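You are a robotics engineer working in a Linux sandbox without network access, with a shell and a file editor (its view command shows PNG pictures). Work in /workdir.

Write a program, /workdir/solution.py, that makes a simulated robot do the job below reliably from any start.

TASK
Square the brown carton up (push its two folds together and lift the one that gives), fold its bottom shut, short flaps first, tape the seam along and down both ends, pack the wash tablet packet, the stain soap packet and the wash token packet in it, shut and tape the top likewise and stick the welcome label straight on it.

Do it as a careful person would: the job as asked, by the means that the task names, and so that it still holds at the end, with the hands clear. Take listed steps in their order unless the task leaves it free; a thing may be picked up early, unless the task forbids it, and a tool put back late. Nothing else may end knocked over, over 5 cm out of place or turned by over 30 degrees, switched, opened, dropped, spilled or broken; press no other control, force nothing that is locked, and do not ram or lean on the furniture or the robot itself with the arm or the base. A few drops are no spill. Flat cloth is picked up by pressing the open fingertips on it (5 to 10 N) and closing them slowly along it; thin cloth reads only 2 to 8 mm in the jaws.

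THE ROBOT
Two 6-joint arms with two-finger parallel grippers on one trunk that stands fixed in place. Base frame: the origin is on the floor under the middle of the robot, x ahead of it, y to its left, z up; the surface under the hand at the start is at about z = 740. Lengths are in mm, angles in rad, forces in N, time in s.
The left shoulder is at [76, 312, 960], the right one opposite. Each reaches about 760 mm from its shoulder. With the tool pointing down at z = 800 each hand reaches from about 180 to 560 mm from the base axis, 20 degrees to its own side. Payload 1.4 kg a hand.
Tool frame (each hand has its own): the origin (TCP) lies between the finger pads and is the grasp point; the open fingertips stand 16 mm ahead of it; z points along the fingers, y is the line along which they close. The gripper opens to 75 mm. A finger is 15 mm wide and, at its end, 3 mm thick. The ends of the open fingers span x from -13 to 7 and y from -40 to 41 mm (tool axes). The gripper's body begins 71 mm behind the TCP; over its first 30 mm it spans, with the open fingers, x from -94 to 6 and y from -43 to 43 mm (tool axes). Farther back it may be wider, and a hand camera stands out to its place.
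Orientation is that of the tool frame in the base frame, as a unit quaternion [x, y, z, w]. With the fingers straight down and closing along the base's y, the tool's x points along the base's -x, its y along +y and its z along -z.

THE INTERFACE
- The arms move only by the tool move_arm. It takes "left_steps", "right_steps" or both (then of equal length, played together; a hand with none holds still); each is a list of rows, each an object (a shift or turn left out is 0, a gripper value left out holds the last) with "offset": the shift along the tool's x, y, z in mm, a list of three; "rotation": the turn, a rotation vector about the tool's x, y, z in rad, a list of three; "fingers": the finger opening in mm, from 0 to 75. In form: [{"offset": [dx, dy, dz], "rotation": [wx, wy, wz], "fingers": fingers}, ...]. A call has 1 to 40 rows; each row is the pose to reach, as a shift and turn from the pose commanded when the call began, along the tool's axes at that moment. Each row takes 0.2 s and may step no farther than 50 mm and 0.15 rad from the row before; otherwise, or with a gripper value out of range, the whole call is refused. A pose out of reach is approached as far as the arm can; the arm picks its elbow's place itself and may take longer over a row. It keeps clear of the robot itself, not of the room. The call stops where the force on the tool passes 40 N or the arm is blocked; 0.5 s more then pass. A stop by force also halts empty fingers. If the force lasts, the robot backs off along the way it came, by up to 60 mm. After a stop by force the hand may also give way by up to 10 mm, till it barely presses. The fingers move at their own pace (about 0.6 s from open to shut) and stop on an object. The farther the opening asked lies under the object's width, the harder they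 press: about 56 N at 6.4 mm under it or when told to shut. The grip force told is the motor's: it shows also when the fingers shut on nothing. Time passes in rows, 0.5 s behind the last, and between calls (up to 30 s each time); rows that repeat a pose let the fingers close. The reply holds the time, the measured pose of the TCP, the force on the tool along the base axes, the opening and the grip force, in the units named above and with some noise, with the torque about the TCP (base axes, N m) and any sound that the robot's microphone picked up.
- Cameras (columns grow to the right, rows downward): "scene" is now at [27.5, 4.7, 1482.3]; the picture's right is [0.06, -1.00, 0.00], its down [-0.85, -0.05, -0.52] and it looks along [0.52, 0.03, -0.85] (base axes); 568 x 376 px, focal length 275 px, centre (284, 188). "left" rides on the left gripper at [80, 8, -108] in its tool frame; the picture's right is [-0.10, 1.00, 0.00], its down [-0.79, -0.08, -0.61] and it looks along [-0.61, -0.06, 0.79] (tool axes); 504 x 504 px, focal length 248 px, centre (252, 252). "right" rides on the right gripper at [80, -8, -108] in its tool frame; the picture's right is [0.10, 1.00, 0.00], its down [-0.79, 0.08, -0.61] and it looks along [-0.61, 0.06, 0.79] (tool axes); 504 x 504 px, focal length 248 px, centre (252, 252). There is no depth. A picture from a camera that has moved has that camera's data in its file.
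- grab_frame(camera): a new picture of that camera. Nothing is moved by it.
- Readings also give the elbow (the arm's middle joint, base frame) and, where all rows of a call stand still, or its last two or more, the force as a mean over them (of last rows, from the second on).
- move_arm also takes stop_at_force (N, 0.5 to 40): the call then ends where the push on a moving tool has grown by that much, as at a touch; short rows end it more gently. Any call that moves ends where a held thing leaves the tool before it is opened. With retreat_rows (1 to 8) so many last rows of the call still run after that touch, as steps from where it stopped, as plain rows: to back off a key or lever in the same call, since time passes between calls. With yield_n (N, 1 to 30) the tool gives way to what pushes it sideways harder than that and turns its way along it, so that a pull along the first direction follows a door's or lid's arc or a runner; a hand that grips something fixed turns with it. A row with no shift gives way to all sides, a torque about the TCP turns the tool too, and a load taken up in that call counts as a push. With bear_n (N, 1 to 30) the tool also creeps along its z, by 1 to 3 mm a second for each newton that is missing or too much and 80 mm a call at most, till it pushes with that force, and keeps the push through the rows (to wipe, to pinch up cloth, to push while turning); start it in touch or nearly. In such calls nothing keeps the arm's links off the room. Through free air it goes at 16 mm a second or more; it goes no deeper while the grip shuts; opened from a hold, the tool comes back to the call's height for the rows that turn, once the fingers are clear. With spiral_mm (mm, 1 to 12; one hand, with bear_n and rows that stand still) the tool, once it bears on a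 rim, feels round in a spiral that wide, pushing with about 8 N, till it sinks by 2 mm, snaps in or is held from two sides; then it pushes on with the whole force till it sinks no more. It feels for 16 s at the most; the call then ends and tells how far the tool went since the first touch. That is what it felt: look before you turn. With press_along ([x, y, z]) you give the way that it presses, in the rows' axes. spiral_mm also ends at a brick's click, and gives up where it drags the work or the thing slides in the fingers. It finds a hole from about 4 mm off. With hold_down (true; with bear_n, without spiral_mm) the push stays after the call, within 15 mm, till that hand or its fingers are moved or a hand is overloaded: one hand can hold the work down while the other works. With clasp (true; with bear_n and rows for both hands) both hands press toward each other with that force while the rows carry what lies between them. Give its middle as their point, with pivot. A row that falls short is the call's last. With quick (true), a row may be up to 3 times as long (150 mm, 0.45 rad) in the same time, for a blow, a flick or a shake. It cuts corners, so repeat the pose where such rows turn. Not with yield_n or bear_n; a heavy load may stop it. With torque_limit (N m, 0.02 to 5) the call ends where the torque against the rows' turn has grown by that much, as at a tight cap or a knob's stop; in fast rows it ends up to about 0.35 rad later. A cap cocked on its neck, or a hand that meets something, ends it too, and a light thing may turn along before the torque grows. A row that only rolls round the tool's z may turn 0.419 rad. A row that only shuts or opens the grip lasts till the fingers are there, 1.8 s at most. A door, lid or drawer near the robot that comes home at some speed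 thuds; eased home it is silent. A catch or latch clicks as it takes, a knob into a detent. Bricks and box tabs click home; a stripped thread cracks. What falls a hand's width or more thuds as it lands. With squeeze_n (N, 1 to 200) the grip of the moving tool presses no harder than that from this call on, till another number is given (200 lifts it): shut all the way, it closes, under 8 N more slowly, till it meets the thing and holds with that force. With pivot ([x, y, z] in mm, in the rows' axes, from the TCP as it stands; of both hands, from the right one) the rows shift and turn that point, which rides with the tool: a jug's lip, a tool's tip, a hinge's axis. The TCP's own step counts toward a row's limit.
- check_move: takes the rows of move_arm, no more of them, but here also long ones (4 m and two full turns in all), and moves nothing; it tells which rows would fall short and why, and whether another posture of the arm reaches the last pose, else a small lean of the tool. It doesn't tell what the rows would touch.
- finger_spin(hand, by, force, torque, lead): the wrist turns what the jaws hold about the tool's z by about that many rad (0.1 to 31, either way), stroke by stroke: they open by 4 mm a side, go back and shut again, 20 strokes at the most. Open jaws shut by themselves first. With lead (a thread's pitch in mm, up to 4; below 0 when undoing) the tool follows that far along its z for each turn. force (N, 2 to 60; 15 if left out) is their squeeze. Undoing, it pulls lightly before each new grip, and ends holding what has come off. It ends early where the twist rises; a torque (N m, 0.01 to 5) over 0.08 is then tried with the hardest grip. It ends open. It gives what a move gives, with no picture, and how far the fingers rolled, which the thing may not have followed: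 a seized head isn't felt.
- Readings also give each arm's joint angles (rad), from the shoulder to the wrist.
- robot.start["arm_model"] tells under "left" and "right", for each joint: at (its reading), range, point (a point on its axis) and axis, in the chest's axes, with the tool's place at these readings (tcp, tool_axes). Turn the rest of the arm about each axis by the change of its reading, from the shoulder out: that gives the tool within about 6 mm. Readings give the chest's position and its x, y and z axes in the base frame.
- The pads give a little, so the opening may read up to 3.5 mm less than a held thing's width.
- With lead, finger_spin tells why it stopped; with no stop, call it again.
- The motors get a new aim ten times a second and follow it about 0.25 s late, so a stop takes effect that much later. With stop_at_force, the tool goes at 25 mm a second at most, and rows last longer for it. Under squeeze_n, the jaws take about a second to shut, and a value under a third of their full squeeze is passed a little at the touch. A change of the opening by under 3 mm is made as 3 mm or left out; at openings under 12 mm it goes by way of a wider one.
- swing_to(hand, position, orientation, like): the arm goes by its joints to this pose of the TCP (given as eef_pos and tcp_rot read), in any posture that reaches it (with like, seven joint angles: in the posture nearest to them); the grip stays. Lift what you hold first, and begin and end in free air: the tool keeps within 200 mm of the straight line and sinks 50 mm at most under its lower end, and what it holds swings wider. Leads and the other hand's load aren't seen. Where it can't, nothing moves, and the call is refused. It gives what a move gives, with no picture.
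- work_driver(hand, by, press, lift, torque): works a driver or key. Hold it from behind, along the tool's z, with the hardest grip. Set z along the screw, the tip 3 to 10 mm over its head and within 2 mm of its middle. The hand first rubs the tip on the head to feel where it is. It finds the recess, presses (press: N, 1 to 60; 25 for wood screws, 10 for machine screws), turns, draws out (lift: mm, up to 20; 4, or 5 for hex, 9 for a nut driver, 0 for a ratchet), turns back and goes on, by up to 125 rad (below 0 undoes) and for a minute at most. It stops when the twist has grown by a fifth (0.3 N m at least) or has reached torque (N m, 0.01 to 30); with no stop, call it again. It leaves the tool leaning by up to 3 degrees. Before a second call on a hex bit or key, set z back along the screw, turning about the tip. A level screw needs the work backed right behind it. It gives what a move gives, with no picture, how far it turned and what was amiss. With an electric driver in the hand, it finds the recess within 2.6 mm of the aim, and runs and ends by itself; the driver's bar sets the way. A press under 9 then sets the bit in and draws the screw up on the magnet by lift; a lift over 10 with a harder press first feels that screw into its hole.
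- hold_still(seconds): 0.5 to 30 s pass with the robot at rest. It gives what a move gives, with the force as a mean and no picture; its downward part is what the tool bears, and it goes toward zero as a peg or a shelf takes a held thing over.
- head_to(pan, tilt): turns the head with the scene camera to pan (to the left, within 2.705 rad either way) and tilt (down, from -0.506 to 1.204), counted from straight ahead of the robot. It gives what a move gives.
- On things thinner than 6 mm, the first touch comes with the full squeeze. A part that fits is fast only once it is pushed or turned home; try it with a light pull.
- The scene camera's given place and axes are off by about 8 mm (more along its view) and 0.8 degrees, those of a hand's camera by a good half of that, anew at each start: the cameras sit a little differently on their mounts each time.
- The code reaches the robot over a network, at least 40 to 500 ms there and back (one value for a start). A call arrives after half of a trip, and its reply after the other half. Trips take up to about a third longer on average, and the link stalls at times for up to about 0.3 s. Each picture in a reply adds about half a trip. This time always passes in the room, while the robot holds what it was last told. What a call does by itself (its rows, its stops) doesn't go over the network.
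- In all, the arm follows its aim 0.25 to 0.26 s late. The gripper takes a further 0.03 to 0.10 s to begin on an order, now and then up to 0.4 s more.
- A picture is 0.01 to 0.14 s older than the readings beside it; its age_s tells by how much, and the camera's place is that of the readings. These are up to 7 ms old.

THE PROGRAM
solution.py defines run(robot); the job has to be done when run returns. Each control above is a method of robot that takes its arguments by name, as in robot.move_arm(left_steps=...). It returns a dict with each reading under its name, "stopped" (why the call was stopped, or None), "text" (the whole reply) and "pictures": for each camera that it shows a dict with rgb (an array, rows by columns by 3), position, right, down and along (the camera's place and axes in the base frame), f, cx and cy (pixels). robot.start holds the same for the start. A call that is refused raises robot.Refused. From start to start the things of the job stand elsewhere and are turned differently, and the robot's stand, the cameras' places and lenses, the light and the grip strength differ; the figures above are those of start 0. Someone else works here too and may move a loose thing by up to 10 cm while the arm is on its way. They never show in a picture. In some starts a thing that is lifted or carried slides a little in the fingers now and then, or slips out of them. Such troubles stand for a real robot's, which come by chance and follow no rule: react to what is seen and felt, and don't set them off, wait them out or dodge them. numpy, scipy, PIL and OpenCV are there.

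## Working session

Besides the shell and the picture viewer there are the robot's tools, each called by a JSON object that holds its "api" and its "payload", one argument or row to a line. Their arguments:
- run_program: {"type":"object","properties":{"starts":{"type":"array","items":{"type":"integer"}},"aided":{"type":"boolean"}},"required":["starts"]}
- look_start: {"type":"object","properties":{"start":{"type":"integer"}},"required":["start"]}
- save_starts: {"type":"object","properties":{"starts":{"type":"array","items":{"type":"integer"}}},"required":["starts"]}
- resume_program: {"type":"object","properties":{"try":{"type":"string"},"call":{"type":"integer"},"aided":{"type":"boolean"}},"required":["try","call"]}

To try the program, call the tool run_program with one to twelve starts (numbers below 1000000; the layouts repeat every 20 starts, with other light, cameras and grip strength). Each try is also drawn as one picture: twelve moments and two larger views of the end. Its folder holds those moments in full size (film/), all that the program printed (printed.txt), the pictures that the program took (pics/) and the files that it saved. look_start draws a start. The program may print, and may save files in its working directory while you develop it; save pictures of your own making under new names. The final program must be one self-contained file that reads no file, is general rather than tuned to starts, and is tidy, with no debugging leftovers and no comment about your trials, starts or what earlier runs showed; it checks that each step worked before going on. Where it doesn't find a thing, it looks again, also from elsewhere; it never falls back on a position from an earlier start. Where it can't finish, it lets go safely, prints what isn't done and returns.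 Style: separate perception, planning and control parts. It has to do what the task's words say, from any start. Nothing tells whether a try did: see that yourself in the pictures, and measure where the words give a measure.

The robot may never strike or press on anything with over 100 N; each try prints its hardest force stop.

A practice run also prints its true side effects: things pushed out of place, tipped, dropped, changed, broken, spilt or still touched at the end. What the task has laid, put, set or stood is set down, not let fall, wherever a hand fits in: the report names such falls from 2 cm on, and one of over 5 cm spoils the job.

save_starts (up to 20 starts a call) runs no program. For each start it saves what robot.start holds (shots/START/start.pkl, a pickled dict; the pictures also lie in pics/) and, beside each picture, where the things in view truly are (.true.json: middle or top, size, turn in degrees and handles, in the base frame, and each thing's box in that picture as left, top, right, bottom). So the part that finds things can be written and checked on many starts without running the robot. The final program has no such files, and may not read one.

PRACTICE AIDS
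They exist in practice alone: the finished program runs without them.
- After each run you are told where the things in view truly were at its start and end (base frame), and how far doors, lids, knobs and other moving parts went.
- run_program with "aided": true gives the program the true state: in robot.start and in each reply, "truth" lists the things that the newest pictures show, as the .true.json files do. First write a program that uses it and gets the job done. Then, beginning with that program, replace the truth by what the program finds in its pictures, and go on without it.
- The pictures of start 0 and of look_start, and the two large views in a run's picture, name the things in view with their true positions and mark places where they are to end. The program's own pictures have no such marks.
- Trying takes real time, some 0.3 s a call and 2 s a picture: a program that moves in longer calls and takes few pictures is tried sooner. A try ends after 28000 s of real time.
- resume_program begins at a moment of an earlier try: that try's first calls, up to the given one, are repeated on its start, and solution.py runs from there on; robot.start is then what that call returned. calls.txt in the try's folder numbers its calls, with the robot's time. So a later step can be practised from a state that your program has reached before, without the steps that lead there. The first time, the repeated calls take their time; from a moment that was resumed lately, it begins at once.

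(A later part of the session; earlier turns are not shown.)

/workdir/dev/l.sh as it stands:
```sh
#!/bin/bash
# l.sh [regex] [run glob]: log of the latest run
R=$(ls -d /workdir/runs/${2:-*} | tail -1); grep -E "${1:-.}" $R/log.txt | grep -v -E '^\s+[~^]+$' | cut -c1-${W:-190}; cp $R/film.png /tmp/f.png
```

```bash
cd /workdir; cat src/t_*.py; cat dev/extra.py dev/dbg.py
```

```text
class CartonWork(Worker):
    """Squaring, turning and folding the carton."""

    def slide_flat(self):
        """Slide the flat carton to where both hands can get at its folds."""
        carton, goal = self.carton, self.stations.flat

        def plan(pose):
            route = slide_route(carton, pose, goal, self.around(carton), self.scene.table)
            route = route[:max(3, np.searchsorted(np.maximum.accumulate(gap_between(pose, route)[1]), 50 * DEG))]
            moves = max(flat_sliding_moves(self.arms, route), key=lambda pair: self.mark(pair, HERE, carton))
            return self.ways(moves, HERE, carton)

        for _ in range(6):
            pose = self.scene.poses[carton]
            if np.less(gap_between(pose, goal), (45, 0.2)).all() and self.mark(squaring_moves(self.arms), pose, carton) > 0:
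                return
            paths = self.approach(carton, plan)
            self.control.follow(part(paths, 1), 10)
            self.control.follow({arm: dragging(arm, path[1:-1], 6) for arm, path in paths.items()}, 10)
            self.control.lift(self.arms)
            self.scene.poses[carton] = ridden(self.scene.poses[carton], paths, 1, -2)
            self.eyes.confirm(carton, self.arms)

    def square_up(self):
        """Push the two folds together, lift the one that gives, and take it far enough over that the tube stays open."""
        carton, control, (left, right) = self.carton, self.control, self.arms
        paths = self.approach(carton, lambda pose: self.ways(squaring_moves(self.arms), pose, carton))
        pose = self.scene.poses[carton]
        outward, hinge = pose[:3, 0], carry(pose, [(LONG - SHORT) / 2, 0, 0])
        control.follow(part(paths, 1), 10)
        control.follow({arm: arm.pressing(path[1], -3 * EZ) for arm, path in paths.items()}, 6)
        paths = {arm: shift(0, 0, arm.tip()[2] - TABLE) @ path for arm, path in paths.items()}

        lifting = Contact(right)

        def push(k, force, rise=0.0, step=8.0):
            slope = min(SQUARING_ANGLES[k], 90) * DEG / 2.5
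            inward = -np.cos(slope) * outward - np.sin(slope) * EZ
            control.follow({left: left.pressing(paths[left][2 + k], 0.7 * force * outward - 4 * EZ),
                            right: lifting.command(shift(0, 0, rise) @ paths[right][2 + k], force * inward)}, step)
            lifting.learn(0.6 if k < 3 else 0.2)

        def span():
            return np.linalg.norm(left.tip() - right.tip())

        def slipped():
            return np.hypot((right.tip() - hinge) @ outward, right.tip()[2] - TABLE) < SHORT - 16

        for force, rise in ((0, 0), (4, 0), (8, 0), (11, 4), (13, 12), (14, 22)):
            push(0, force, rise)
        shut = span()
        for force in (14, 16, 19):
            if span() > shut - 4:
                push(1, force)
        for k, force in enumerate([9, 5] + [4] * (len(SQUARING_ANGLES) - 4), 2):
            if k < 4 and slipped():
                break
            push(k, force)
        for back in range(k - 1, 4, -1):
            push(back, 0, step=12)
        control.follow({arm: shift(-arm.side * 35 * outward + 25 * EZ) @ arm.pose() for arm in self.arms}, 10)
        self.scene.poses[carton] = pose @ shift(-SHORT / 2, 0, 0) if k >= 6 else pose
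        carton.expect(corner=(78, 8) if k >= 6 else (10, 10))
        self.eyes.locate(carton)

    def clasp(self, goal, spin):
        """Take the carton between both hands to a place, spinning it about the line between them."""
        carton, control = self.carton, self.control
        paths = self.approach(carton, lambda pose: self.ways(clasp_moves(self.arms, carton, pose, goal, spin)[0], HERE, carton))

        force = 5.0 if carton.stance == "lying" else 9.0        # the open tube would shear under more

        def squeezing(which):
            return {arm: arm.pressing(path[which], force * unit(place(paths[arm.other][which] @ TIP) - place(path[which] @ TIP)) + 0.1 * force * EZ)
                    for arm, path in paths.items()}

        control.follow(part(paths, 1), 15)
        control.settle(part(paths, 1), 3)
        control.follow(part(paths, 2), 8)
        control.follow(squeezing(2), 4)
        control.follow(squeezing(np.s_[3:-3]), 12, 0.08)
        control.follow(squeezing(-3), 5)
        control.follow(part(paths, np.s_[-3:-1]), 6)
        control.follow(part(paths, -1), 15)
        self.scene.poses[carton] = goal

    def tumble(self, spin, station, goal):
        """Spin the carton between both hands and set it down at a goal or, if that is hard, at the station for spinning."""
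        carton = self.carton
        for least in (0.3, 0, -0.6, HOPELESS):
            pose = self.scene.poses[carton]
            for aim in (nearest_like(goal, pose), nearest_like(station, pose)):
                if self.mark(clasp_moves(self.arms, carton, pose, aim, spin)[0], HERE, carton) > least:
                    return self.clasp(aim, spin)
            if np.greater(gap_between(pose, aim), (15, 0.1)).any():
                self.clasp(aim, 0)
                self.eyes.confirm(carton, self.arms)
        raise Trouble("the carton cannot be turned over")

    def stand_up(self):
        """Tip the open tube so that its bottom flaps point up."""
        self.tumble(np.pi / 2, self.stations.tipping, self.stations.crosswise["on flaps"])
        self.carton.stance = "on flaps"
        self.carton.expect(corner=(88, 6), long=(0, 4), short=(0, 4))
        self.eyes.locate(self.carton)

    def turn_over(self):
        """Stand the carton on its taped bottom."""
        self.tumble(np.pi, self.stations.flipping, self.stations.flipping)
        self.carton.stance = "on bottom"
        self.carton.expect(corner=(90, 4), long=(0, 4), short=(0, 4))
        self.eyes.locate(self.carton)

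    def turn_by_flap(self, goal):
        """Take the carton to a place by one of its upright long flaps."""
        carton, control = self.carton, self.control

        def plan(pose):
            route = slide_route(carton, pose, nearest_like(goal, pose), self.around(carton), self.scene.table)
            moves = [flap_carrying_move(arm, carton, route) for arm in self.arms]
            return self.ways([max(moves, key=lambda move: self.mark([move], HERE, carton))], HERE, carton)

        (arm, path), = self.approach(carton, plan, 50).items()
        control.follow({arm: path[1]}, 12)
        control.settle({arm: path[1]})
        control.grip([arm], 0, squeeze_n=200)
        control.follow({arm: shift(0, 0, 3) @ path[1:-1]}, 12, 0.08)
        control.settle({arm: path[-2]})
        control.grip([arm], 50)
        control.follow({arm: path[-1]})
        self.scene.poses[carton] = path[-2] @ inv(path[1]) @ self.scene.poses[carton]
        self.eyes.locate(carton)

    def bring(self, goal, moves, facing):
        """See to it that the standing carton is near a station and that some moves can be done on it."""
        carton = self.carton
        for _ in range(4):
            pose = self.scene.poses[carton]
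            distance, angle = gap_between(pose, nearest_like(goal, pose))
            if distance < 40 and angle < 0.15 and (self.mark(moves, facing(pose) @ carton.middle(), carton)
                                                   > self.mark(moves, goal @ carton.middle(), carton) - 0.25):
                return
            self.turn_by_flap(goal)

    def crosswise(self):
        self.bring(self.stations.crosswise[self.carton.stance], crosswise_moves(self.arms, self.carton.stance), facing_right)

    def lengthwise(self):
        self.bring(self.stations.lengthwise[self.carton.stance], closing_moves(self.arms), facing_ahead)

    def fold_short_flaps(self):
        """Fold both short flaps in and pinch them against their walls, so that they spring back no higher than level."""
        carton, control = self.carton, self.control
        paths = self.approach(carton, lambda pose: self.ways(short_flap_moves(self.arms), facing_right(pose) @ carton.middle(), carton), 60)
        left_way = facing_right(self.scene.poses[carton])[:3, 0] * -1

        def deep(inset, up=0.0):
            return {arm: shift(arm.side * (18 - inset) * left_way + up * EZ) @ path[-1] for arm, path in paths.items()}

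        control.follow(part(paths, 1), 10)
        control.settle(part(paths, 1), 3)
        control.follow(part(paths, np.s_[2:]), 6)
        control.follow(deep(10, -6), 2, fingers=dict.fromkeys(self.arms, (60, 40)), squeeze_n=15)
        control.follow(deep(3, -10), 2, fingers=dict.fromkeys(self.arms, (40, 30)))
        for opening in (18, 11, 32):
            control.grip(self.arms, opening)
        control.follow(deep(15), 4, fingers=dict.fromkeys(self.arms, (32, 55)), squeeze_n=200)
        control.follow(deep(15, 70), 8)
        control.follow(deep(15, 125), 15)
        carton.expect(corner=(89, 3), long=(0, 4), short=(90, 12))
        self.eyes.locate(carton)

    def fold_long_flap(self, arm):
        """Bend the long flap on a hand's side deep in; it springs back about half way."""
        carton, control = self.carton, self.control
        paths = self.approach(carton, lambda pose: self.ways(long_flap_moves(arm), facing_ahead(pose) @ carton.middle(), carton))
        push, back = paths[arm], paths[arm.other]
        outward = arm.side * facing_ahead(self.scene.poses[carton])[:3, 1]
        control.follow({arm: push[1], arm.other: blend(back[0], back[1], 0.9)}, 10)
        control.trace({arm: push[1:]}, {arm.other: back[1]})
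        control.follow({arm: shift(0, 0, 4) @ push[-1], arm.other: back[0]}, 8)
        control.follow({arm: [shift(y * outward + z * EZ) @ push[-1] for y, z in ((3, 25), (21, 55), (48, 85))]}, 10)
        flap = 1 if outward @ self.scene.poses[carton][:3, 1] > 0 else 3
        carton.shape[flap], carton.doubt[flap] = 48 * DEG, 10 * DEG
        self.eyes.confirm(carton, self.arms)


def nearest_like(goal, pose):
    """Of the carton's two like poses at a goal, the one that is turned least from a pose."""
    return goal if goal[:2, 0] @ pose[:2, 0] > 0 else goal @ turn(EZ, np.pi)


def facing_ahead(pose):
    """Of the carton's two like poses, the one whose x points away from the robot."""
    return pose if pose[0, 0] > 0 else pose @ turn(EZ, np.pi)


def facing_right(pose):
    return pose if pose[1, 0] < 0 else pose @ turn(EZ, np.pi)


def ridden(pose, paths, first, last):
    """Where a thing gets to that lies under the fingertips of both hands while they go along their paths."""
    def line(k):
        a, b = (place(path[k] @ TIP) for path in paths.values())
        return frame((a + b) / 2, EZ, b - a)
    return line(last) @ inv(line(first)) @ pose



def peek(job,arm,target,frm,dist=250):
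    """look at a point of the carton (lane frame) from a direction"""
    lane=facing_ahead(job.scene.poses[job.carton])@job.carton.middle()@LANE; t=carry(lane,target); d=lane[:3,:3]@unit(frm)
    R,tilt=orientations(-d,20*DEG); P=moved_to(R,t-dist*R[:,:3,2])@inv(view_axis(arm))
    T=Move(arm,P[:,None],tilt+.4*np.abs(P[:,2,1]),room=40).path(HERE,job.scene.blocks(),arm.other.balls())[0]
    job.control.travel(arm,T); job.control.view(arm)
def ends(job):
    job.eyes.stand_back(rest_pose); job.control.view()
    for t,f in(([110,0,-20],[.5,-.8,.5]),([-110,0,-20],[-.5,-.8,.4])):
        try: peek(job,job.left,t,f)
        except Trouble as e: log('peek',e)
def ends2(job):
    job.eyes.stand_back(rest_pose); job.control.view()
    for a,t,f in((job.right,[-110,0,-40],[-.6,.8,.5]),(job.right,[-110,0,-40],[-.8,.2,.8]),(job.left,[110,0,-40],[.6,-.7,.4])):
        try: peek(job,a,t,f,220)
        except Trouble as e: log('peek',e)
# ---------------- development aids ----------------
import pickle,glob,sys,os,time
np.set_printoptions(precision=1,suppress=True,linewidth=220)
_LOG=[]; CALLS=[0]; STATE={}; DRY=[False]
def log(*a):
    if DRY[0] and a[0]=='  roll': return
    if not _LOG: _LOG.append(open('log.txt','w') if not DRY[0] else sys.stdout)
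    _LOG[0].write(' '.join(str(x) for x in a)+'\n'); _LOG[0].flush()
_play=Control.play
def _logged(s,rows,fingers=None,**o):
    n=len(s.sounds); ok=_play(s,rows,fingers,**o)
    if not DRY[0] or os.environ.get('V'):
      for a in rows:
        log('   #%d t%.0f'%(CALLS[0],s.reply['time']),a.name[0],a.tip().round().astype(int),'lag',(a.tip()-place(rows[a][-1]@TIP)).round().astype(int),'F',np.round(s.reply[a.name+'_ft_force']).astype(int),'w',a.width,'m%.2f'%joint_margin(a.q),*[(k,v) for k,v in s.reply.items() if 'heard' in k or 'sound' in k])
      T,W,fl=carton_from_truth(s.robot.truth,STATE.get('W',2)); STATE['W']=W
      if T is not None:
        m='      box %s z%.0f tilt%.0f up%.0f W%.0f %s'%(xyy(T),T[2,3],np.degrees(np.arccos(min(1,np.abs(T[2,:3]).max()))),np.degrees(np.arccos(np.clip(T[2,2],-1,1))),W,flaps(fl))
        if m!=STATE.get('m'): log(m)
        STATE['m']=m
    if s.halted: log('   HALT',s.halted)
    if not DRY[0]:
      for a in rows:
        if a.holding:
          P=true_things(s.robot.truth).get(a.holding); t=s.robot.truth.get(NAMES.get(a.holding.name,a.holding.name))
          if t: log('      held err',np.subtract(t['centre'],place(a.pose()@inv(a.grip))),'yaw',t['yaw'],'tilt',t.get('tilt'))
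      for k,v in s.robot.truth.items():
        if 'strip' in k or ('tape' in k and 'gun' not in k):
          m='      T %s %s'%(k,{a:b for a,b in v.items() if a not in('name','box')})
          if m!=STATE.get(k): log(m)
          STATE[k]=m
    return ok
Control.play=_logged
def tdict(tr): return {t['name'].replace('brown carton ','').replace('brown ',''):t for t in tr}
class Spy:
    def __init__(s,robot): s._r=robot; s.start=robot.start; s.Refused=robot.Refused; s.truth={}; s.known={}; s.recent={}; s.take(robot.start)
    def fresh(s): return s.recent
    def take(s,r): s.truth=tdict(r.get('truth',[])); s.known.update(s.truth); s.last=r
    def __getattr__(s,n):
        f=getattr(s._r,n)
        def g(**k):
            r=f(**k); CALLS[0]+=1; s.take(r)
            if n=='grab_frame':
                if getattr(s,'moved',1) and k['camera']=='scene': s.recent={}; s.moved=0
                s.recent.update(s.truth)
            else: s.moved=1
            return r
        return g
def carton_from_truth(t,Wd=90):
    for n,k in(('left wall',0),('right wall',0),('back wall',1)):
        if n in t: Wd=180-t[n]['now'] if k else t[n]['now']; break
    fl={n:v['now'] for n,v in t.items() if 'flap' in n}
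    c,s=75*np.cos(np.radians(Wd)),75*np.sin(np.radians(Wd)); K=np.array([[-110-c,s,0],[110-c,s,0],[110+c,-s,0],[-110+c,-s,0]]); a_=[];b_=[]
    for i,w in enumerate(['front','right','back','left']):
        a,b=K[i],K[(i+1)%4]; n=np.cross(EZ,unit(b-a)); m=(a+b)/2+1.5*n; h=46.7 if i%2 else 50.7
        k='carton' if i==0 else w+' wall'
        if k in t: a_.append(m); b_.append(t[k]['centre'])
        for e,en in((1,'top'),(-1,'bottom')):
            k=f'{w} {en} flap'
            if k in t:
                an=np.radians(fl[k]); pv=m+e*h*EZ; a_+=[pv,pv+38.2*(e*EZ*np.cos(an)-n*np.sin(an))]; b_+=[t[k]['pivot'],t[k]['centre']]
    if len(a_)<4: return None,Wd,fl
    a_=np.array(a_);b_=np.array(b_); R=Rotation.align_vectors(b_-b_.mean(0),a_-a_.mean(0))[0].as_matrix(); T=shift(b_.mean(0)-R@a_.mean(0)); T[:3,:3]=R
    return T,Wd,fl
def true_pose(v): return flat_pose(*v['centre'],v['yaw']*DEG)
class Fake:
    """kinematic stand-in for dry runs"""
    class Refused(Exception): pass
    def __init__(s,start):
        s.A={h:Arm(h) for h in('left','right')}; s.P={h:s.A[h].pose(np.delete(start[h+'_joint angles'],2)) for h in s.A}; s.w={h:start[h+'_width'] for h in s.A}; s.t=0; s.start=start; s.pics=start['pictures']
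        s.M={h:inv(s.P[h])@told_pose(s.pics[h]) for h in s.A}
    def reply(s):
        r=dict(time=s.t,stopped=None,text='',pictures={'scene':s.pics['scene']})
        for h in s.A:
            C=s.P[h]@s.M[h]; r['pictures'][h]=dict(s.pics[h],position=place(C),right=C[:3,0],down=C[:3,1],along=C[:3,2])
            r.update({h+'_eef_pos':place(s.P[h]),h+'_tcp_rot':Rotation.from_matrix(s.P[h][:3,:3]).as_quat(),h+'_width':s.w[h],h+'_ft_force':np.zeros(3),h+'_finger_force':0})
        return r
    def move_arm(s,**k):
        for h in s.A:
            rows=k.get(h+'_steps')
            if not rows: continue
            P=np.array([s.P[h]]+[s.P[h]@shift(r['offset'])@turn(r['rotation'],1.) for r in rows]); d,a=gap_between(P[:-1],P[1:])
            assert d.max()<=50 and a.max()<=.15,(d.max(),a.max())
            m=s.A[h].margin(P[1:])
            if m.min()<-.03: log('   !! margin',h,m.min().round(2),s.A[h].joints(P[1:])[m.argmin()].round(2).tolist(),sys._getframe(5).f_code.co_name,sys._getframe(5).f_lineno)
            s.P[h]=P[-1]; s.w[h]=rows[-1].get('fingers',s.w[h]); n=len(rows)
        s.t+=.2*n+.6; return s.reply()
    def swing_to(s,hand,position,orientation,like):
        s.P[hand]=shift(position); s.P[hand][:3,:3]=Rotation.from_quat(orientation).as_matrix(); return s.reply()
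    def grab_frame(s,camera): return s.reply()
    def hold_still(s,seconds): return s.reply()
    def head_to(s,**k): return s.reply()
def shot(st): return pickle.load(open(f'/workdir/shots/{st}/start.pkl','rb'))
NAMES={'label':'welcome label','tape gun':'red tape gun'}
def true_things(t):
    P={}
    for th in PACKETS+[LABEL,GUN]:
        n=NAMES.get(th.name,th.name)
        if n in t: P[th]=true_pose(t[n])
    if 'leaflet' in t: P[LEAFLET]=moved_to(true_pose(t['leaflet'])@turn(EZ,np.pi/2),carry(true_pose(t['leaflet']),[0,-97,-133]))
    return P
def perr(a,b,per=2*np.pi): return np.r_[(place(a)-place(b))[:2],wrap(yaw_of(a)-yaw_of(b),per)/DEG]
def xyy(T): return np.r_[place(T)[:2],yaw_of(T)/DEG].round().astype(int)
def flaps(fl): return ' '.join('%s=%.0f'%(''.join(w[0] for w in n.split()[:2]).upper(),a) for n,a in sorted(fl.items()) if abs(a)>1.5)
_update=Eyes.update; _find=find
def find(*a,**k):
    r=_find(*a,**k); STATE['mark']=r[2] if r else 0; return r
def _upd(s,thing,views):
    ok=_update(s,thing,views); t=s.control.robot.fresh(); P=s.scene.poses.get(thing); out=['SEE #%d'%CALLS[0],thing.name,'%.2f'%STATE['mark'],xyy(P) if ok else 'LOST']
    if thing is s.carton:
        out.append((thing.shape/DEG).round().astype(int)); T,W,fl=carton_from_truth(t,thing.shape[0]/DEG)
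        if T is not None: out+=['err',perr(P,T,np.pi) if ok else xyy(T),'z%.0f'%T[2,3],'W%.0f'%W,flaps(fl)]
    elif thing in true_things(t) and ok: out+=['err',perr(P,true_things(t)[thing],thing.period)]
    log(*out); return ok
Eyes.update=_upd
GLOBALS=dict(TABLETS=TABLETS,SOAP=SOAP,TOKENS=TOKENS,LEAFLET=LEAFLET,LABEL=LABEL,GUN=GUN); CLASSES={k:v for k,v in globals().items() if isinstance(v,type)}
class Pk(pickle.Pickler):
    def persistent_id(s,o):
        if isinstance(o,Spy): return 'robot'
        if isinstance(o,type) and CLASSES.get(o.__name__) is o: return 'c:'+o.__name__
        for k,v in GLOBALS.items():
            if o is v: return k
def load_job(f,robot):
    class Up(pickle.Unpickler):
        def persistent_load(s,k): return robot if k=='robot' else CLASSES[k[2:]] if k[:2]=='c:' else GLOBALS[k]
    return Up(open(f,'rb')).load()
def save_job(job,name):
    if DRY[0]: return
    job.control.reply={k:v for k,v in job.control.reply.items() if k not in('pictures','arm_model')}
    Pk(open('ck_%s_%d.pkl'%(name,CALLS[0]),'wb')).dump((job,CALLS[0],job.control.robot.known)); log('CK',name,CALLS[0])
def begin(robot):
    """a new job, or the one saved at the moment that is resumed"""
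    robot=Spy(robot); r=robot.start
    if r['time']<1: return Job(robot),None
    st=os.getcwd().split('_')[-1]
    C=[]
    for f in sorted(glob.glob('/workdir/runs/*_%s/ck_*.pkl'%st),key=os.path.getmtime)[::-1][:120]:
        try: job,n,known=load_job(f,robot)
        except Exception as e: continue
        p=job.control.reply; d=sum(np.linalg.norm(np.subtract(p[k],r[k])) for k in('left_eef_pos','right_eef_pos'))
        C.append((round(abs(p['time']-r['time'])/1.5)+round(d/1.5),len(C),f,p['time'],d))
    log('time',r['time'],[(c[0],c[3],round(c[4],1)) for c in sorted(C)[:3]])
    f=min(C)[2]; job,n,known=load_job(f,robot); CALLS[0]=n; robot.known={**known,**robot.known}; log('RESUMED',f); job.control.note(r)
    for k in('gun_home','gun_rest'): vars(job).setdefault(k,None)
    return job,os.path.basename(f)[3:].rsplit('_',1)[0]
def run_steps(robot,steps,stop=None):
    job,done=begin(robot); steps=steps.split()
    for name in steps[steps.index(done)+1 if done else 0:]:
        log('STEP',name); t0=time.process_time(); f,*a=name.split(':')[0].split(',')
        try: (getattr(job,f) if hasattr(job,f) else functools.partial(globals()[f],job))(*map(eval,a))
        except Exception as e:
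            import traceback; log('FAIL',name,''.join(traceback.format_exception(e)[-4:])); break
        job.control.note(job.control.robot.hold_still(seconds=.5)); save_job(job,name); log('   cpu %.0f'%(time.process_time()-t0))
        if name==stop: break
    return job
```

```bash
cd /workdir; cat src/d_*.py src/f_*.py
```

```text
# ======================================================================================================================
# Perception: fitting outlines to pictures
# ======================================================================================================================


def tone(rgb):
    """Brightness, redness and yellowness on scales that light and shade only shift."""
    r, g, b = np.moveaxis(np.log(rgb + 12), -1, 0)
    return np.stack([0.2 * (r + g + b), r - g, g - b], -1)


class View:
    """A picture, the pose of its camera (x right, y down, z along) and the robot's parts that may hide things."""

    def __init__(self, picture, pose, hiding):
        self.pose = pose
        self.hiding = hiding[np.linalg.norm(hiding[:, :3] - place(pose), axis=1) > hiding[:, 3] + 25]
        self.f, self.centre = picture["f"], np.array([picture["cx"], picture["cy"]]) - 0.5
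        self.raw = np.ascontiguousarray(picture["rgb"], np.uint8)
        self.rgb = cv2.GaussianBlur(self.raw.astype(np.float32), (0, 0), 0.7)
        self.size = np.array(self.rgb.shape[1::-1])

    def put(self, pose):
        """Correct the camera's pose."""
        self.hiding, self.pose = carry_balls(pose @ inv(self.pose), self.hiding), pose

    def project(self, points, pose=None):
        p = carry(inv(self.pose if pose is None else pose), points)
        return self.f * p[..., :2] / np.maximum(p[..., 2:], 1.0) + self.centre

    def rays(self, pixels):
        pixels = np.asarray(pixels, float)
        return np.concatenate([(pixels - self.centre) / self.f, np.ones_like(pixels[..., :1])], -1)

    def on_level(self, pixels, z):
        """Where the rays through pixels meet a level plane."""
        rays = self.rays(pixels) @ self.pose[:3, :3].T
        return place(self.pose) + rays * (z - self.pose[2, 3]) / np.minimum(rays[..., 2:], -1e-3)

    def tones(self):
        return tone(self.rgb)

    def hidden(self):
        """Mask of the pixels that the robot may cover."""
        mask = np.zeros(self.size[::-1], np.uint8)
        p = carry(inv(self.pose), self.hiding[:, :3])
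        for pixel, ball, radius in zip(self.project(self.hiding[:, :3]), p, self.hiding[:, 3]):
            if ball[2] > radius and np.abs(pixel).max() < 2000:
                size = self.f * radius / ball[2] * (np.linalg.norm(ball) / ball[2]) ** 0.5
                cv2.circle(mask, pixel.round().astype(int).tolist(), int(size), 1, -1)
        return mask > 0

    def sample(self, image, pixels):
        uv = np.asarray(pixels, np.float32).reshape(len(pixels), -1, 2)
        found = cv2.remap(np.asarray(image, np.float32), uv[..., 0], uv[..., 1], cv2.INTER_LINEAR, borderMode=cv2.BORDER_REPLICATE)
        return found.reshape(np.shape(pixels)[:-1] + image.shape[2:])

    def shows(self, points, blocks=(), pose=None, border=4):
        """Which points lie in the picture, hidden neither by the robot nor by the blocks."""
        pose = self.pose if pose is None else pose
        uv, eye = self.project(points, pose), place(pose)
        seen = ((uv > border) & (uv < self.size - border)).all(-1) & ((points - eye) @ pose[:3, 2] > 20)
        reach = np.linalg.norm(points - eye, axis=-1)
        balls = carry(pose @ inv(self.pose), self.hiding[:, :3]) - eye
        depth = unit(points - eye) @ balls.T
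        seen &= ~(((balls ** 2).sum(1) - depth ** 2 < self.hiding[:, 3] ** 2) & (depth > 0) & (depth < reach[:, None])).any(1)
        return seen & ~pierced(blocks, eye, points, 1 - 1.0 / reach)


def pierced(blocks, eye, points, until):
    """Which of the rays from the eye toward the points enter a block before the fraction `until` of their way."""
    hit = np.zeros(len(points), bool)
    for block in blocks:
        start, way = carry(inv(block.pose), eye), (points - eye) @ block.pose[:3, :3] + 1e-9
        half = np.maximum(block.half - 0.1, 0.05)
        a, b = (-half - start) / way, (half - start) / way
        enter, leave = np.minimum(a, b).max(1), np.maximum(a, b).min(1)
        hit |= (enter < leave) & (enter < until) & (leave > 0)
    return hit


def rim_points(block, eye, spacing):
    """Points on the edges that outline a block as seen from the eye, and the ways of those edges, in its own frame."""
    eye, points, ways = carry(inv(block.pose), eye), [], []
    for a in range(3):
        b, c = (a + 1) % 3, (a + 2) % 3
        count = int(2 * block.half[a] / spacing)
        for s, t in itertools.product((-1, 1), repeat=2):
            if count and (s * eye[b] > block.half[b]) != (t * eye[c] > block.half[c]):
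                p = np.zeros((count, 3))
                p[:, a] = (np.arange(count) + 0.5 - count / 2) * 2 * block.half[a] / count
                p[:, b], p[:, c] = s * block.half[b], t * block.half[c]
                points.append(p)
                ways.append(np.tile(np.eye(3)[a], (count, 1)))
    return (np.concatenate(points), np.concatenate(ways)) if points else (np.zeros((0, 3)),) * 2


class Outline:
    """Sample points on the visible edges of blocks in one view, and how edge-like the picture is across each."""

    def __init__(self, view, pose, blocks, behind, reach, spacing=6.0):
        self.view, eye = view, place(pose)
        rims = [rim_points(b, eye, max(4.0, spacing * np.linalg.norm(place(b.pose) - eye) / view.f)) for b in blocks]
        self.owner = np.concatenate([np.full(len(p), i) for i, (p, _) in enumerate(rims)])
        local, ways = (np.concatenate(part) for part in zip(*rims))
        self.local = local / np.array([b.half for b in blocks])[self.owner]
        poses = np.array([b.pose for b in blocks])[self.owner]
        points, ways = self.points(blocks), np.einsum("nij,nj->ni", poses[:, :3, :3], ways)
        out = unit(np.cross(points - eye, ways))
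        out *= np.sign(np.sum(out * (points - place(poses)), 1))[:, None]
        keep = view.shows(points, list(blocks) + list(behind) + ROBOT_BLOCKS[:1], pose)
        self.owner, self.local, points, ways, out = (a[keep] for a in (self.owner, self.local, points, ways, out))
        self.pixels = view.project(points, pose)
        along = unit(view.project(points + ways, pose) - self.pixels + 1e-9)
        self.normals = along[:, ::-1] * [1, -1]
        self.normals *= np.sign(np.sum(self.normals * (view.project(points + out, pose) - self.pixels), 1))[:, None]
        self.free = ~pierced(blocks, eye, points + 5 * out, 1.6)
        self.at = self.likely = np.zeros((0, 2 * reach + 1))
        if keep.any():
            steps = np.arange(-reach - 2, reach + 3)[:, None] * self.normals[:, None]
            rgb = np.mean([view.sample(view.rgb, (self.pixels + k * along)[:, None] + steps) for k in (-1.5, 0, 1.5)], 0)
            slope = np.linalg.norm(rgb[:, 2:] - rgb[:, :-2], axis=-1)
            before, here, after = slope[:, :-2], slope[:, 1:-1], slope[:, 2:]
            peak = (here >= before) & (here > after) & (here > 4)
            self.at = np.arange(-reach, reach + 1) + peak * (after - before) / (2 * np.maximum(2 * here - before - after, 1e-6))
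            inner, outer = tone(rgb[:, :-4]), tone(rgb[:, 4:])
            contrast = np.sum((inner - outer) ** 2, -1)
            self.likely = peak * contrast / (contrast + 0.2 ** 2)

    def points(self, blocks):
        poses, halves = np.array([b.pose for b in blocks])[self.owner], np.array([b.half for b in blocks])[self.owner]
        return np.einsum("nij,nj->ni", poses[:, :3, :3], self.local * halves) + place(poses)

    def offsets(self, blocks, pose):
        """How far the samples move across their edges when blocks and camera take other poses."""
        return np.sum((self.view.project(self.points(blocks), pose) - self.pixels) * self.normals, 1)


def fit_outline(views, model, spread, start=None, behind=(), rounds=4, tries=400):
    """Find the numbers x for which the edges of model(x) = (blocks, camera poses) lie on edges in the views.

    x is expected within `spread` of zero. Returns x, its information matrix and the share of the outline that was found.
    """
    spread = np.asarray(spread, float)
    x = np.zeros(len(spread)) if start is None else start / spread
    rng = np.random.default_rng(0)
    for n in range(rounds):
        searching = n == 0 and tries > 0
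        reach = 40 if searching else 12 if n == 1 else 6
        blocks, poses = model(x * spread)
        outlines = [Outline(v, T, blocks, behind, reach) for v, T in zip(views, poses)]
        likely, at = np.concatenate([o.likely for o in outlines]), np.concatenate([o.at for o in outlines])
        if len(at) < 8:
            return x * spread, np.diag(spread ** -2), 0.0
        weight = np.where(np.concatenate([o.free for o in outlines]), 1.0, 0.35)
        J = []
        for dx in 0.01 * np.eye(len(x)):
            blocks, poses = model((x + dx) * spread)
            J.append(100 * np.concatenate([o.offsets(blocks, T) for o, T in zip(outlines, poses)]))
        J = np.array(J).T
        best = np.argsort(-likely, 1)[:, :7 if searching else 3]
        likely, at = np.take_along_axis(likely, best, 1), np.take_along_axis(at, best, 1)
        steps = np.r_[np.zeros((1, len(x))), rng.normal(size=(tries if searching else 0, len(x))) - x]
        for blur in (6, 4, 3, 2, 1.5, 1) if searching else (3, 2, 1.2, 0.8, 0.8)[max(0, n - 1):]:
            for _ in range(3):
                miss = at - (steps @ J.T)[..., None]
                match = likely * np.exp(-0.5 * (miss / blur) ** 2)
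                share = match / (match.sum(-1, keepdims=True) + 0.15) * weight[:, None] / (4 * blur ** 2)
                H = (J.T * share.sum(-1)[:, None, :]) @ J + np.eye(len(x))
                pull = (share * miss).sum(-1) @ J - (x + steps)
                steps = steps + np.linalg.solve(H, pull[..., None])[..., 0]
            score = match.max(-1) @ weight - ((x + steps) ** 2).sum(1)
            order = np.argsort(-score)[:max(1, len(steps) // 3)]
            steps, H, match = steps[order], H[order], match[order]
        x = x + steps[0]
    found = np.sum((match[0].max(-1) > 0.15) & (weight == 1)) / max(8, np.sum(weight == 1))
    return x * spread, H[0] / np.outer(spread, spread), found


# ======================================================================================================================
# Perception: finding the things
# ======================================================================================================================

COLOURS = {     # least and greatest brightness, redness and yellowness
    "table": ((1.8, 0.42, -0.2), (2.7, 1.2, 0.14)), "card": ((2.2, -0.02, 0.15), (3.25, 0.25, 0.44)),
    "tape": ((2.2, 0.2, 0.47), (3.15, 0.75, 1.1)), "red": ((2.72, 0.55, -0.2), (3.2, 1.4, 0.2)),
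    "white": ((3.05, -0.14, -0.14), (4, 0.09, 0.11)), "blue": ((1.8, -1.3, -1.4), (3.2, -0.28, -0.42)),
    "green": ((1.8, -1.5, 0.2), (3.2, -0.42, 1.1)), "yellow": ((2.3, -0.12, 0.72), (3.3, 0.17, 1.8))}


def coloured(view, colours):
    return np.any([cv2.inRange(view.tones, *COLOURS[c]) for c in colours], 0) & ~view.hidden


def patches(mask, bridge=1):
    """The pixels of each connected patch of a mask, largest first; gaps of some pixels are bridged."""
    labels, _ = ndimage.label(cv2.dilate(np.uint8(mask), np.ones((bridge, bridge))))
    labels *= mask
    sizes = np.bincount(labels.ravel())[1:]
    return [np.argwhere(labels == k + 1)[:, ::-1] for k in np.argsort(-sizes)[:12] if sizes[k] >= 12]


def filled(view, pixels, mask=None):
    """Mask of the convex hull of some pixels, drawn into a given mask or a new one."""
    mask = np.zeros(view.size[::-1], np.uint8) if mask is None else mask
    return cv2.fillConvexPoly(mask, cv2.convexHull(np.int32(8 * np.clip(pixels, -3000, 3000))), 1, shift=3)


def silhouette(view, blocks):
    mask = np.zeros(view.size[::-1], np.uint8)
    for block in blocks:
        if (carry(inv(view.pose), block.corners())[:, 2] > 0).all():
            filled(view, view.project(block.corners()), mask)
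    return mask > 0


def open_to_view(view, blocks):
    return ~view.hidden & ~silhouette(view, list(blocks) + ROBOT_BLOCKS[:1])


def find_table(view):
    """Corners of the part of the table top that the view shows."""
    found = patches(ndimage.binary_opening(coloured(view, ["table"]), iterations=2), 3)
    if not found or len(found[0]) < 4000:
        raise Trouble("the table is not in sight")
    return cv2.convexHull(np.float32(view.on_level(found[0], TABLE)[:, :2]))[:, 0]


def inside(table, points):
    """How far points lie within the table's rim."""
    rim = ConvexHull(table).equations
    return -(np.asarray(points)[..., :2] @ rim[:, :2].T + rim[:, 2]).max(-1)


def overlaid(view, thing, patch, known, yaw, level):
    """Share of overlap and pose of a thing that is shifted, at one yaw, until its silhouette covers a patch best."""
    def middle(mask):
        moments = cv2.moments(np.uint8(mask))
        return np.array([moments["m10"], moments["m01"]]) / max(moments["m00"], 1)

    def drawn():
        return silhouette(view, thing.outline(pose)) & known

    centre = middle(patch)
    spot = view.on_level(centre, level)
    pose = flat_pose(*spot[:2], thing.level, yaw)
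    for _ in range(2):
        mask = drawn()
        pose = shift(spot - view.on_level(middle(mask) if mask.any() else centre, level)) @ pose
    x, y, w, h = cv2.boundingRect(np.uint8(patch))
    reach, window = 2 + max(w, h) // 6, np.s_[max(0, y - h // 2):y + h + h // 2, max(0, x - w // 2):x + w + w // 2]
    shifts = np.moveaxis(np.mgrid[-reach:reach + 1, -reach:reach + 1][::-1], 0, -1)
    common = cv2.matchTemplate(np.pad(np.float32(patch[window]), reach), np.float32(drawn()[window]), cv2.TM_CCORR)
    best = np.unravel_index(np.argmax(common - 0.5 * np.sum(shifts ** 2, -1)), common.shape)
    pose = shift(view.on_level(centre + shifts[best], level) - spot) @ pose
    mask = drawn()
    return (mask & patch).sum() / (mask | patch).sum(), pose


def rough_poses(view, thing, table, behind=()):
    """Poses at which a thing's silhouette covers a patch of its colours, each with the share of overlap; best first."""
    corners = np.concatenate([b.corners() for b in thing.parts])
    top = thing.level + corners[:, 2].max()
    space = np.array([(x, y, z) for x, y in table for z in (TABLE, top)])
    mask = coloured(view, thing.colours)
    if np.all(carry(inv(view.pose), space)[:, 2] > 0):
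        mask &= filled(view, view.project(space)) > 0
    known = open_to_view(view, behind)
    scale = view.f / (view.pose[2, 3] - top + 100)
    if thing in PACKETS:
        near = ndimage.distance_transform_edt(~mask) < 8 * scale + 1
        for pixels in patches(coloured(view, ["white"])):
            if len(pixels) < 5000 * scale ** 2 and near[pixels[:, 1], pixels[:, 0]].mean() > 0.1:
                mask[pixels[:, 1], pixels[:, 0]] = True
    found = []
    for pixels in patches(mask & known, 2 + int(scale * (20 if thing is GUN else 6 if thing in PACKETS else 0)))[:4]:
        patch = filled(view, pixels) > 0
        if len(thing.parts) > 1:
            patch[:] = False
            patch[pixels[:, 1], pixels[:, 0]] = True
        patch &= known
        tried = [overlaid(view, thing, patch, known, yaw, (thing.level + top) / 2) for yaw in np.arange(0, thing.period - 1e-3, 7.5 * DEG)]
        scores = np.array([score for score, _ in tried])
        found += [tried[k] for k in np.flatnonzero((scores >= np.roll(scores, 1)) & (scores > np.roll(scores, -1)))]
    return sorted([f for f in found if inside(table, place(f[1])) > -30], key=lambda f: -f[0])


def slid(pose, x):
    """A pose shifted over the table by x[0], x[1] and turned about the vertical through it by x[2]."""
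    return moved_to(turn(EZ, x[2]) @ pose, place(pose) + [x[0], x[1], 0])


def refine(views, thing, pose, behind=()):
    """Fit a thing's outline to the views, from a pose nearby. Returns a mark up to 2, the pose and the change of shape."""
    cameras = [view.pose for view in views]
    x, _, share = fit_outline(views, lambda x: (thing.outline(slid(pose, x), x[3:]), cameras), np.r_[8, 8, 0.12, thing.doubt],
                              None, behind, tries=150)
    right, seen = 0, 1
    for view in views:
        drawn = silhouette(view, thing.outline(slid(pose, x), x[3:])) & open_to_view(view, behind)
        right, seen = right + np.sum(drawn & ~coloured(view, ["table"])), seen + drawn.sum()
    return share + right / seen, slid(pose, x), x[3:]


def find(views, thing, table, behind=(), last=None):
    """Pose, change of shape and mark of a thing, which is sought by its colours and where it was last; None if not seen."""
    guesses = []
    if last is not None:
        spots = carry(last, thing.balls()[:, :3])
        views = sorted(views, key=lambda view: -view.shows(spots, behind).mean().round(1))
        guesses.append(last)
    rough = rough_poses(views[0], thing, table, behind)
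    for overlap, pose in rough[:3]:
        if last is not None:
            pose = pose @ turn(EZ, wrap(yaw_of(pose) - yaw_of(last), thing.period) - yaw_of(pose) + yaw_of(last))
        elif isinstance(thing, Carton):
            pose = bottom_first(views[0], pose)
        if overlap > max(0.3, rough[0][0] - 0.12) and not any(np.less(gap_between(pose, g), (12, 0.15)).all() for g in guesses):
            guesses.append(pose)
    mark, pose, change = max([refine(views, thing, pose, behind) for pose in guesses], key=lambda fit: fit[0], default=(0, 0, 0))
    return (pose, change, mark) if mark > 1.35 else None


def bottom_first(view, flat):
    """The flat carton's pose with x toward the fold that gives: its top layer is slit a short wall's width from the other."""
    def slit_darkness(pose):
        points = carry(pose, [((SHORT - LONG) / 2 + dx, y, 9) for dx in range(-14, 15, 2) for y in (-110, -90, -70, 70, 90, 110)])
        tones = tone(view.sample(view.rgb, view.project(points)))[:, 0].reshape(-1, 6)
        return (np.median(tones, 0) - tones.min(0)) @ view.shows(points, ROBOT_BLOCKS).reshape(-1, 6).all(0)
    return max((flat, flat @ turn(EZ, np.pi)), key=slit_darkness)


def level_frame(scene_view, hand_views, poses):
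    """Settle heights and slopes, which rays alone leave open, by the things that lie on the table.

    Returns a correction of all poses, a further one of the scene camera, and the things' poses.
    """
    things, middle = list(poses), shift(450, 0, TABLE)

    def unpack(x):
        common = middle @ twist(np.r_[0, 0, x[:3], 0]) @ inv(middle)
        return common, twist(x[3:9]), {t: slid(poses[t], d) for t, d in zip(things, x[9:].reshape(-1, 3))}

    def model(x, count):
        common, camera, placed = unpack(x)
        cameras = [common @ v.pose for v in hand_views] + [common @ scene_view.pose @ camera]
        return [b for t in things for b in t.outline(placed[t])], cameras[:count]

    def together(y):
        return np.r_[y[:3], np.zeros(6), np.tile([y[3], y[4], 0], len(things))]

    rough, _, _ = fit_outline(hand_views, lambda y: model(together(y), len(hand_views)), [8, 0.015, 0.015, 5, 5], rounds=2, tries=100)
    spread = np.r_[8, 0.015, 0.015, 5, 5, 8, 0.01, 0.01, 0.01, np.tile([8, 8, 0.1], len(things))]
    x, _, _ = fit_outline(hand_views + [scene_view], lambda x: model(x, None), spread, together(rough), rounds=4, tries=30)
    return unpack(x)
```

```bash
cd /workdir/dev; ls ../runs/073_start12/pics | tail; cat last.sh mont.py; python3 mont.py /tmp/a.png 3 1.2 $(ls ../runs/073_start12/pics/*.png | tail -3); W=150 ./l.sh "roll|snap|rip" "072*" | tail -75
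```

```text
706_scene.json
706_scene.png
708_right.json
708_right.png
710_right.json
710_right.png
712_left.json
712_left.png
#!/bin/bash
# last.sh "left:-1 scene:-2 ..." [cols] [scale]: montage of pictures of the latest run
R=$(ls -d /workdir/runs/* | tail -1); F=""
for s in $1; do c=${s%%:*}; i=${s##*:}; F="$F $(python3 -c "import glob;f=sorted(glob.glob('$R/pics/*_$c.png'),key=lambda s:int(s.split('/')[-1].split('_')[0]));print(f[$i])")"; done
python3 /workdir/dev/mont.py /tmp/a.png ${2:-3} ${3:-1} $F
import sys
from PIL import Image, ImageDraw
# usage: mont.py out cols scale files...   (hand pictures are turned upright by 180 deg)
out,cols,sc=sys.argv[1],int(sys.argv[2]),float(sys.argv[3]); fs=sys.argv[4:]
ims=[]
for f in fs:
    im=Image.open(f).convert('RGB')
    if im.size[0]==im.size[1]: im=im.rotate(180)
    im=im.resize((int(im.size[0]*sc),int(im.size[1]*sc)),Image.LANCZOS); ImageDraw.Draw(im).text((3,3),f.split('/')[-1],fill=(255,255,0)); ims.append(im)
w=max(i.size[0] for i in ims);h=max(i.size[1] for i in ims)
W=Image.new('RGB',(w*cols,h*((len(ims)+cols-1)//cols)))
for k,i in enumerate(ims): W.paste(i,((k%cols)*w,(k//cols)*h))
W.save(out)
  roll [-149.6   -1.9  -40.2] (-147.0, -45, 95, (0, 0))
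  roll [-149.    -1.3  -42.3] (-147.0, -45, 95, (0, 0))
   #581 t987 r [ 530 -119  978] lag [ 21 -19  15] F [ 2 -4 -3] w 21.9 m0.54 ('heard', 'rip')
  roll [-132.7    0.2  -48.3] (-127.0, -45, 95, (3, 0))
  roll [-132.8    0.7  -47.2] (-127.0, -45, 95.0, (3, 0))
  roll [-132.9    2.4  -33.8] (-127.0, -30, 93.33333333333333, (3, 0))
  roll [-132.6    0.   -17. ] (-127.0, -15, 91.66666666666667, (3, 0))
  roll [-130.2   -0.5    1.2] (-127.0, 0, 90.0, (3, 0))
  roll [-122.7   -0.1   17.9] (-124.0, 18, 90, (0, 0))
   #587 t997 r [ 475  -67 1043] lag [ 9  2 37] F [4 0 0] w 21.9 m0.70 ('heard', 'snap, rip')
  roll [-105.     2.6   11.5] (-105, 14, 80, (0, -4))
   #588 t999 r [ 448  -42 1041] lag [14  3 52] F [4 0 0] w 21.9 m0.62 ('heard', 'rip')
  roll [-90.9   0.4  10.6] (np.float64(-88.0), 14, np.float64(73.4), (0, -5))
   #589 t1000 r [ 421  -16 1039] lag [14  4 55] F [1 0 1] w 21.9 m0.57 ('heard', 'rip')
  roll [-70.7   0.2  10.6] (np.float64(-69.81818181818181), 14, np.float64(67.94545454545454), (0, -5))
  roll [-70.7   2.    9. ] (np.float64(-69.81818181818181), 14, np.float64(67.94545454545454), (0, -9))
   #594 t1013 r [ 394    7 1034] lag [12  4 56] F [ 0 -1  2] w 21.9 m0.52 ('heard', 'rip')
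  roll [-52.2  -1.4  10.2] (np.float64(-51.63636363636363), 14, np.float64(62.49090909090909), (0, -5))
   #595 t1014 r [ 375   26 1031] lag [12  4 54] F [ 1 -1  2] w 21.9 m0.52 ('heard', 'rip')
  roll [-32.7  -0.7  10.2] (np.float64(-33.45454545454545), 14, np.float64(59.35272727272727), (0, -5))
   #596 t1016 r [ 354   46 1026] lag [10  4 50] F [1 0 1] w 21.9 m0.52 ('heard', 'rip')
  roll [-15.4   1.9  10.2] (np.float64(-15.272727272727266), 14, np.float64(56.443636363636365), (0, -5))
   #597 t1018 r [ 335   64 1022] lag [10  3 47] F [1 0 3] w 21.9 m0.53 ('heard', 'rip')
  roll [1.8 1.  9.6] (np.float64(2.9090909090909207), 14, np.float64(53.53454545454545), (0, -5))
   #598 t1019 r [ 317   82 1017] lag [10  2 44] F [-1 -2  0] w 21.9 m0.55 ('heard', 'rip')
  roll [19.5 -0.3  9.6] (np.float64(21.090909090909093), 14, np.float64(50.625454545454545), (0, -5))
   #599 t1021 r [ 296  100 1013] lag [ 8  2 40] F [ 1 -2 -1] w 21.9 m0.57 ('heard', 'rip')
  roll [38.9 -0.3  9.6] (np.float64(39.27272727272728), 14, np.float64(47.71636363636364), (0, -5))
   #600 t1022 r [ 278  117 1008] lag [ 7  1 36] F [ 0 -1 -1] w 21.9 m0.55 ('heard', 'rip')
  roll [57.2  0.4  9.2] (np.float64(57.45454545454547), 14, np.float64(45.278592375366564), (0, -5))
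  roll [75.1 -1.3  9.2] (np.float64(75.63636363636365), 14, np.float64(43.51906158357771), (0, -5))
   #602 t1026 r [ 245  148 1002] lag [ 7  0 32] F [ 0 -1  0] w 21.9 m0.55 ('heard', 'rip, rip')
  roll [95.1  0.4  9.1] (np.float64(93.81818181818184), 14, np.float64(41.759530791788855), (0, -5))
  roll [122.9   1.7  -0.5] (np.float64(112.0), 14, np.float64(40.0), (0, -5))
   #604 t1029 r [216 171 974] lag [  5 -10 -14] F [ 0 -6 -4] w 21.9 m0.51 ('heard', 'rip')
  roll [126.6   9.1 -13.7] (130.0, 5, 39, (0, 0))
  roll [127.3   6.1 -20.5] (136.0, -16, 38, (0, 0))
  roll [116.3   4.3 -12.8] (127.0, -14, 38, (-4, 0))
  roll [113.9  -6.7 -13.9] (127.0, -24, 38, (-4, 0))
  roll [113.2  -6.1 -25.7] (127.0, -36, 38, (-4, 0))
  roll [113.9  -2.9 -44. ] (127.0, -48, 38, (-4, 0))
  roll [113.4  -0.1 -49.2] (127.0, -48, 44, (-4, 0))
   #611 t1039 r [245 147 957] lag [-13  15   7] F [-4  2 -4] w 21.9 m0.35 ('heard', 'snap')
  roll [113.5   0.3 -49.4] (127.0, -48, 50, (-4, 0))
  roll [169.5  -4.7 -39.7] (160.0, -40, 55, (0, 0))
  roll [170.   -2.4   8.1] (165.0, 10, 55, (0, 0))
```

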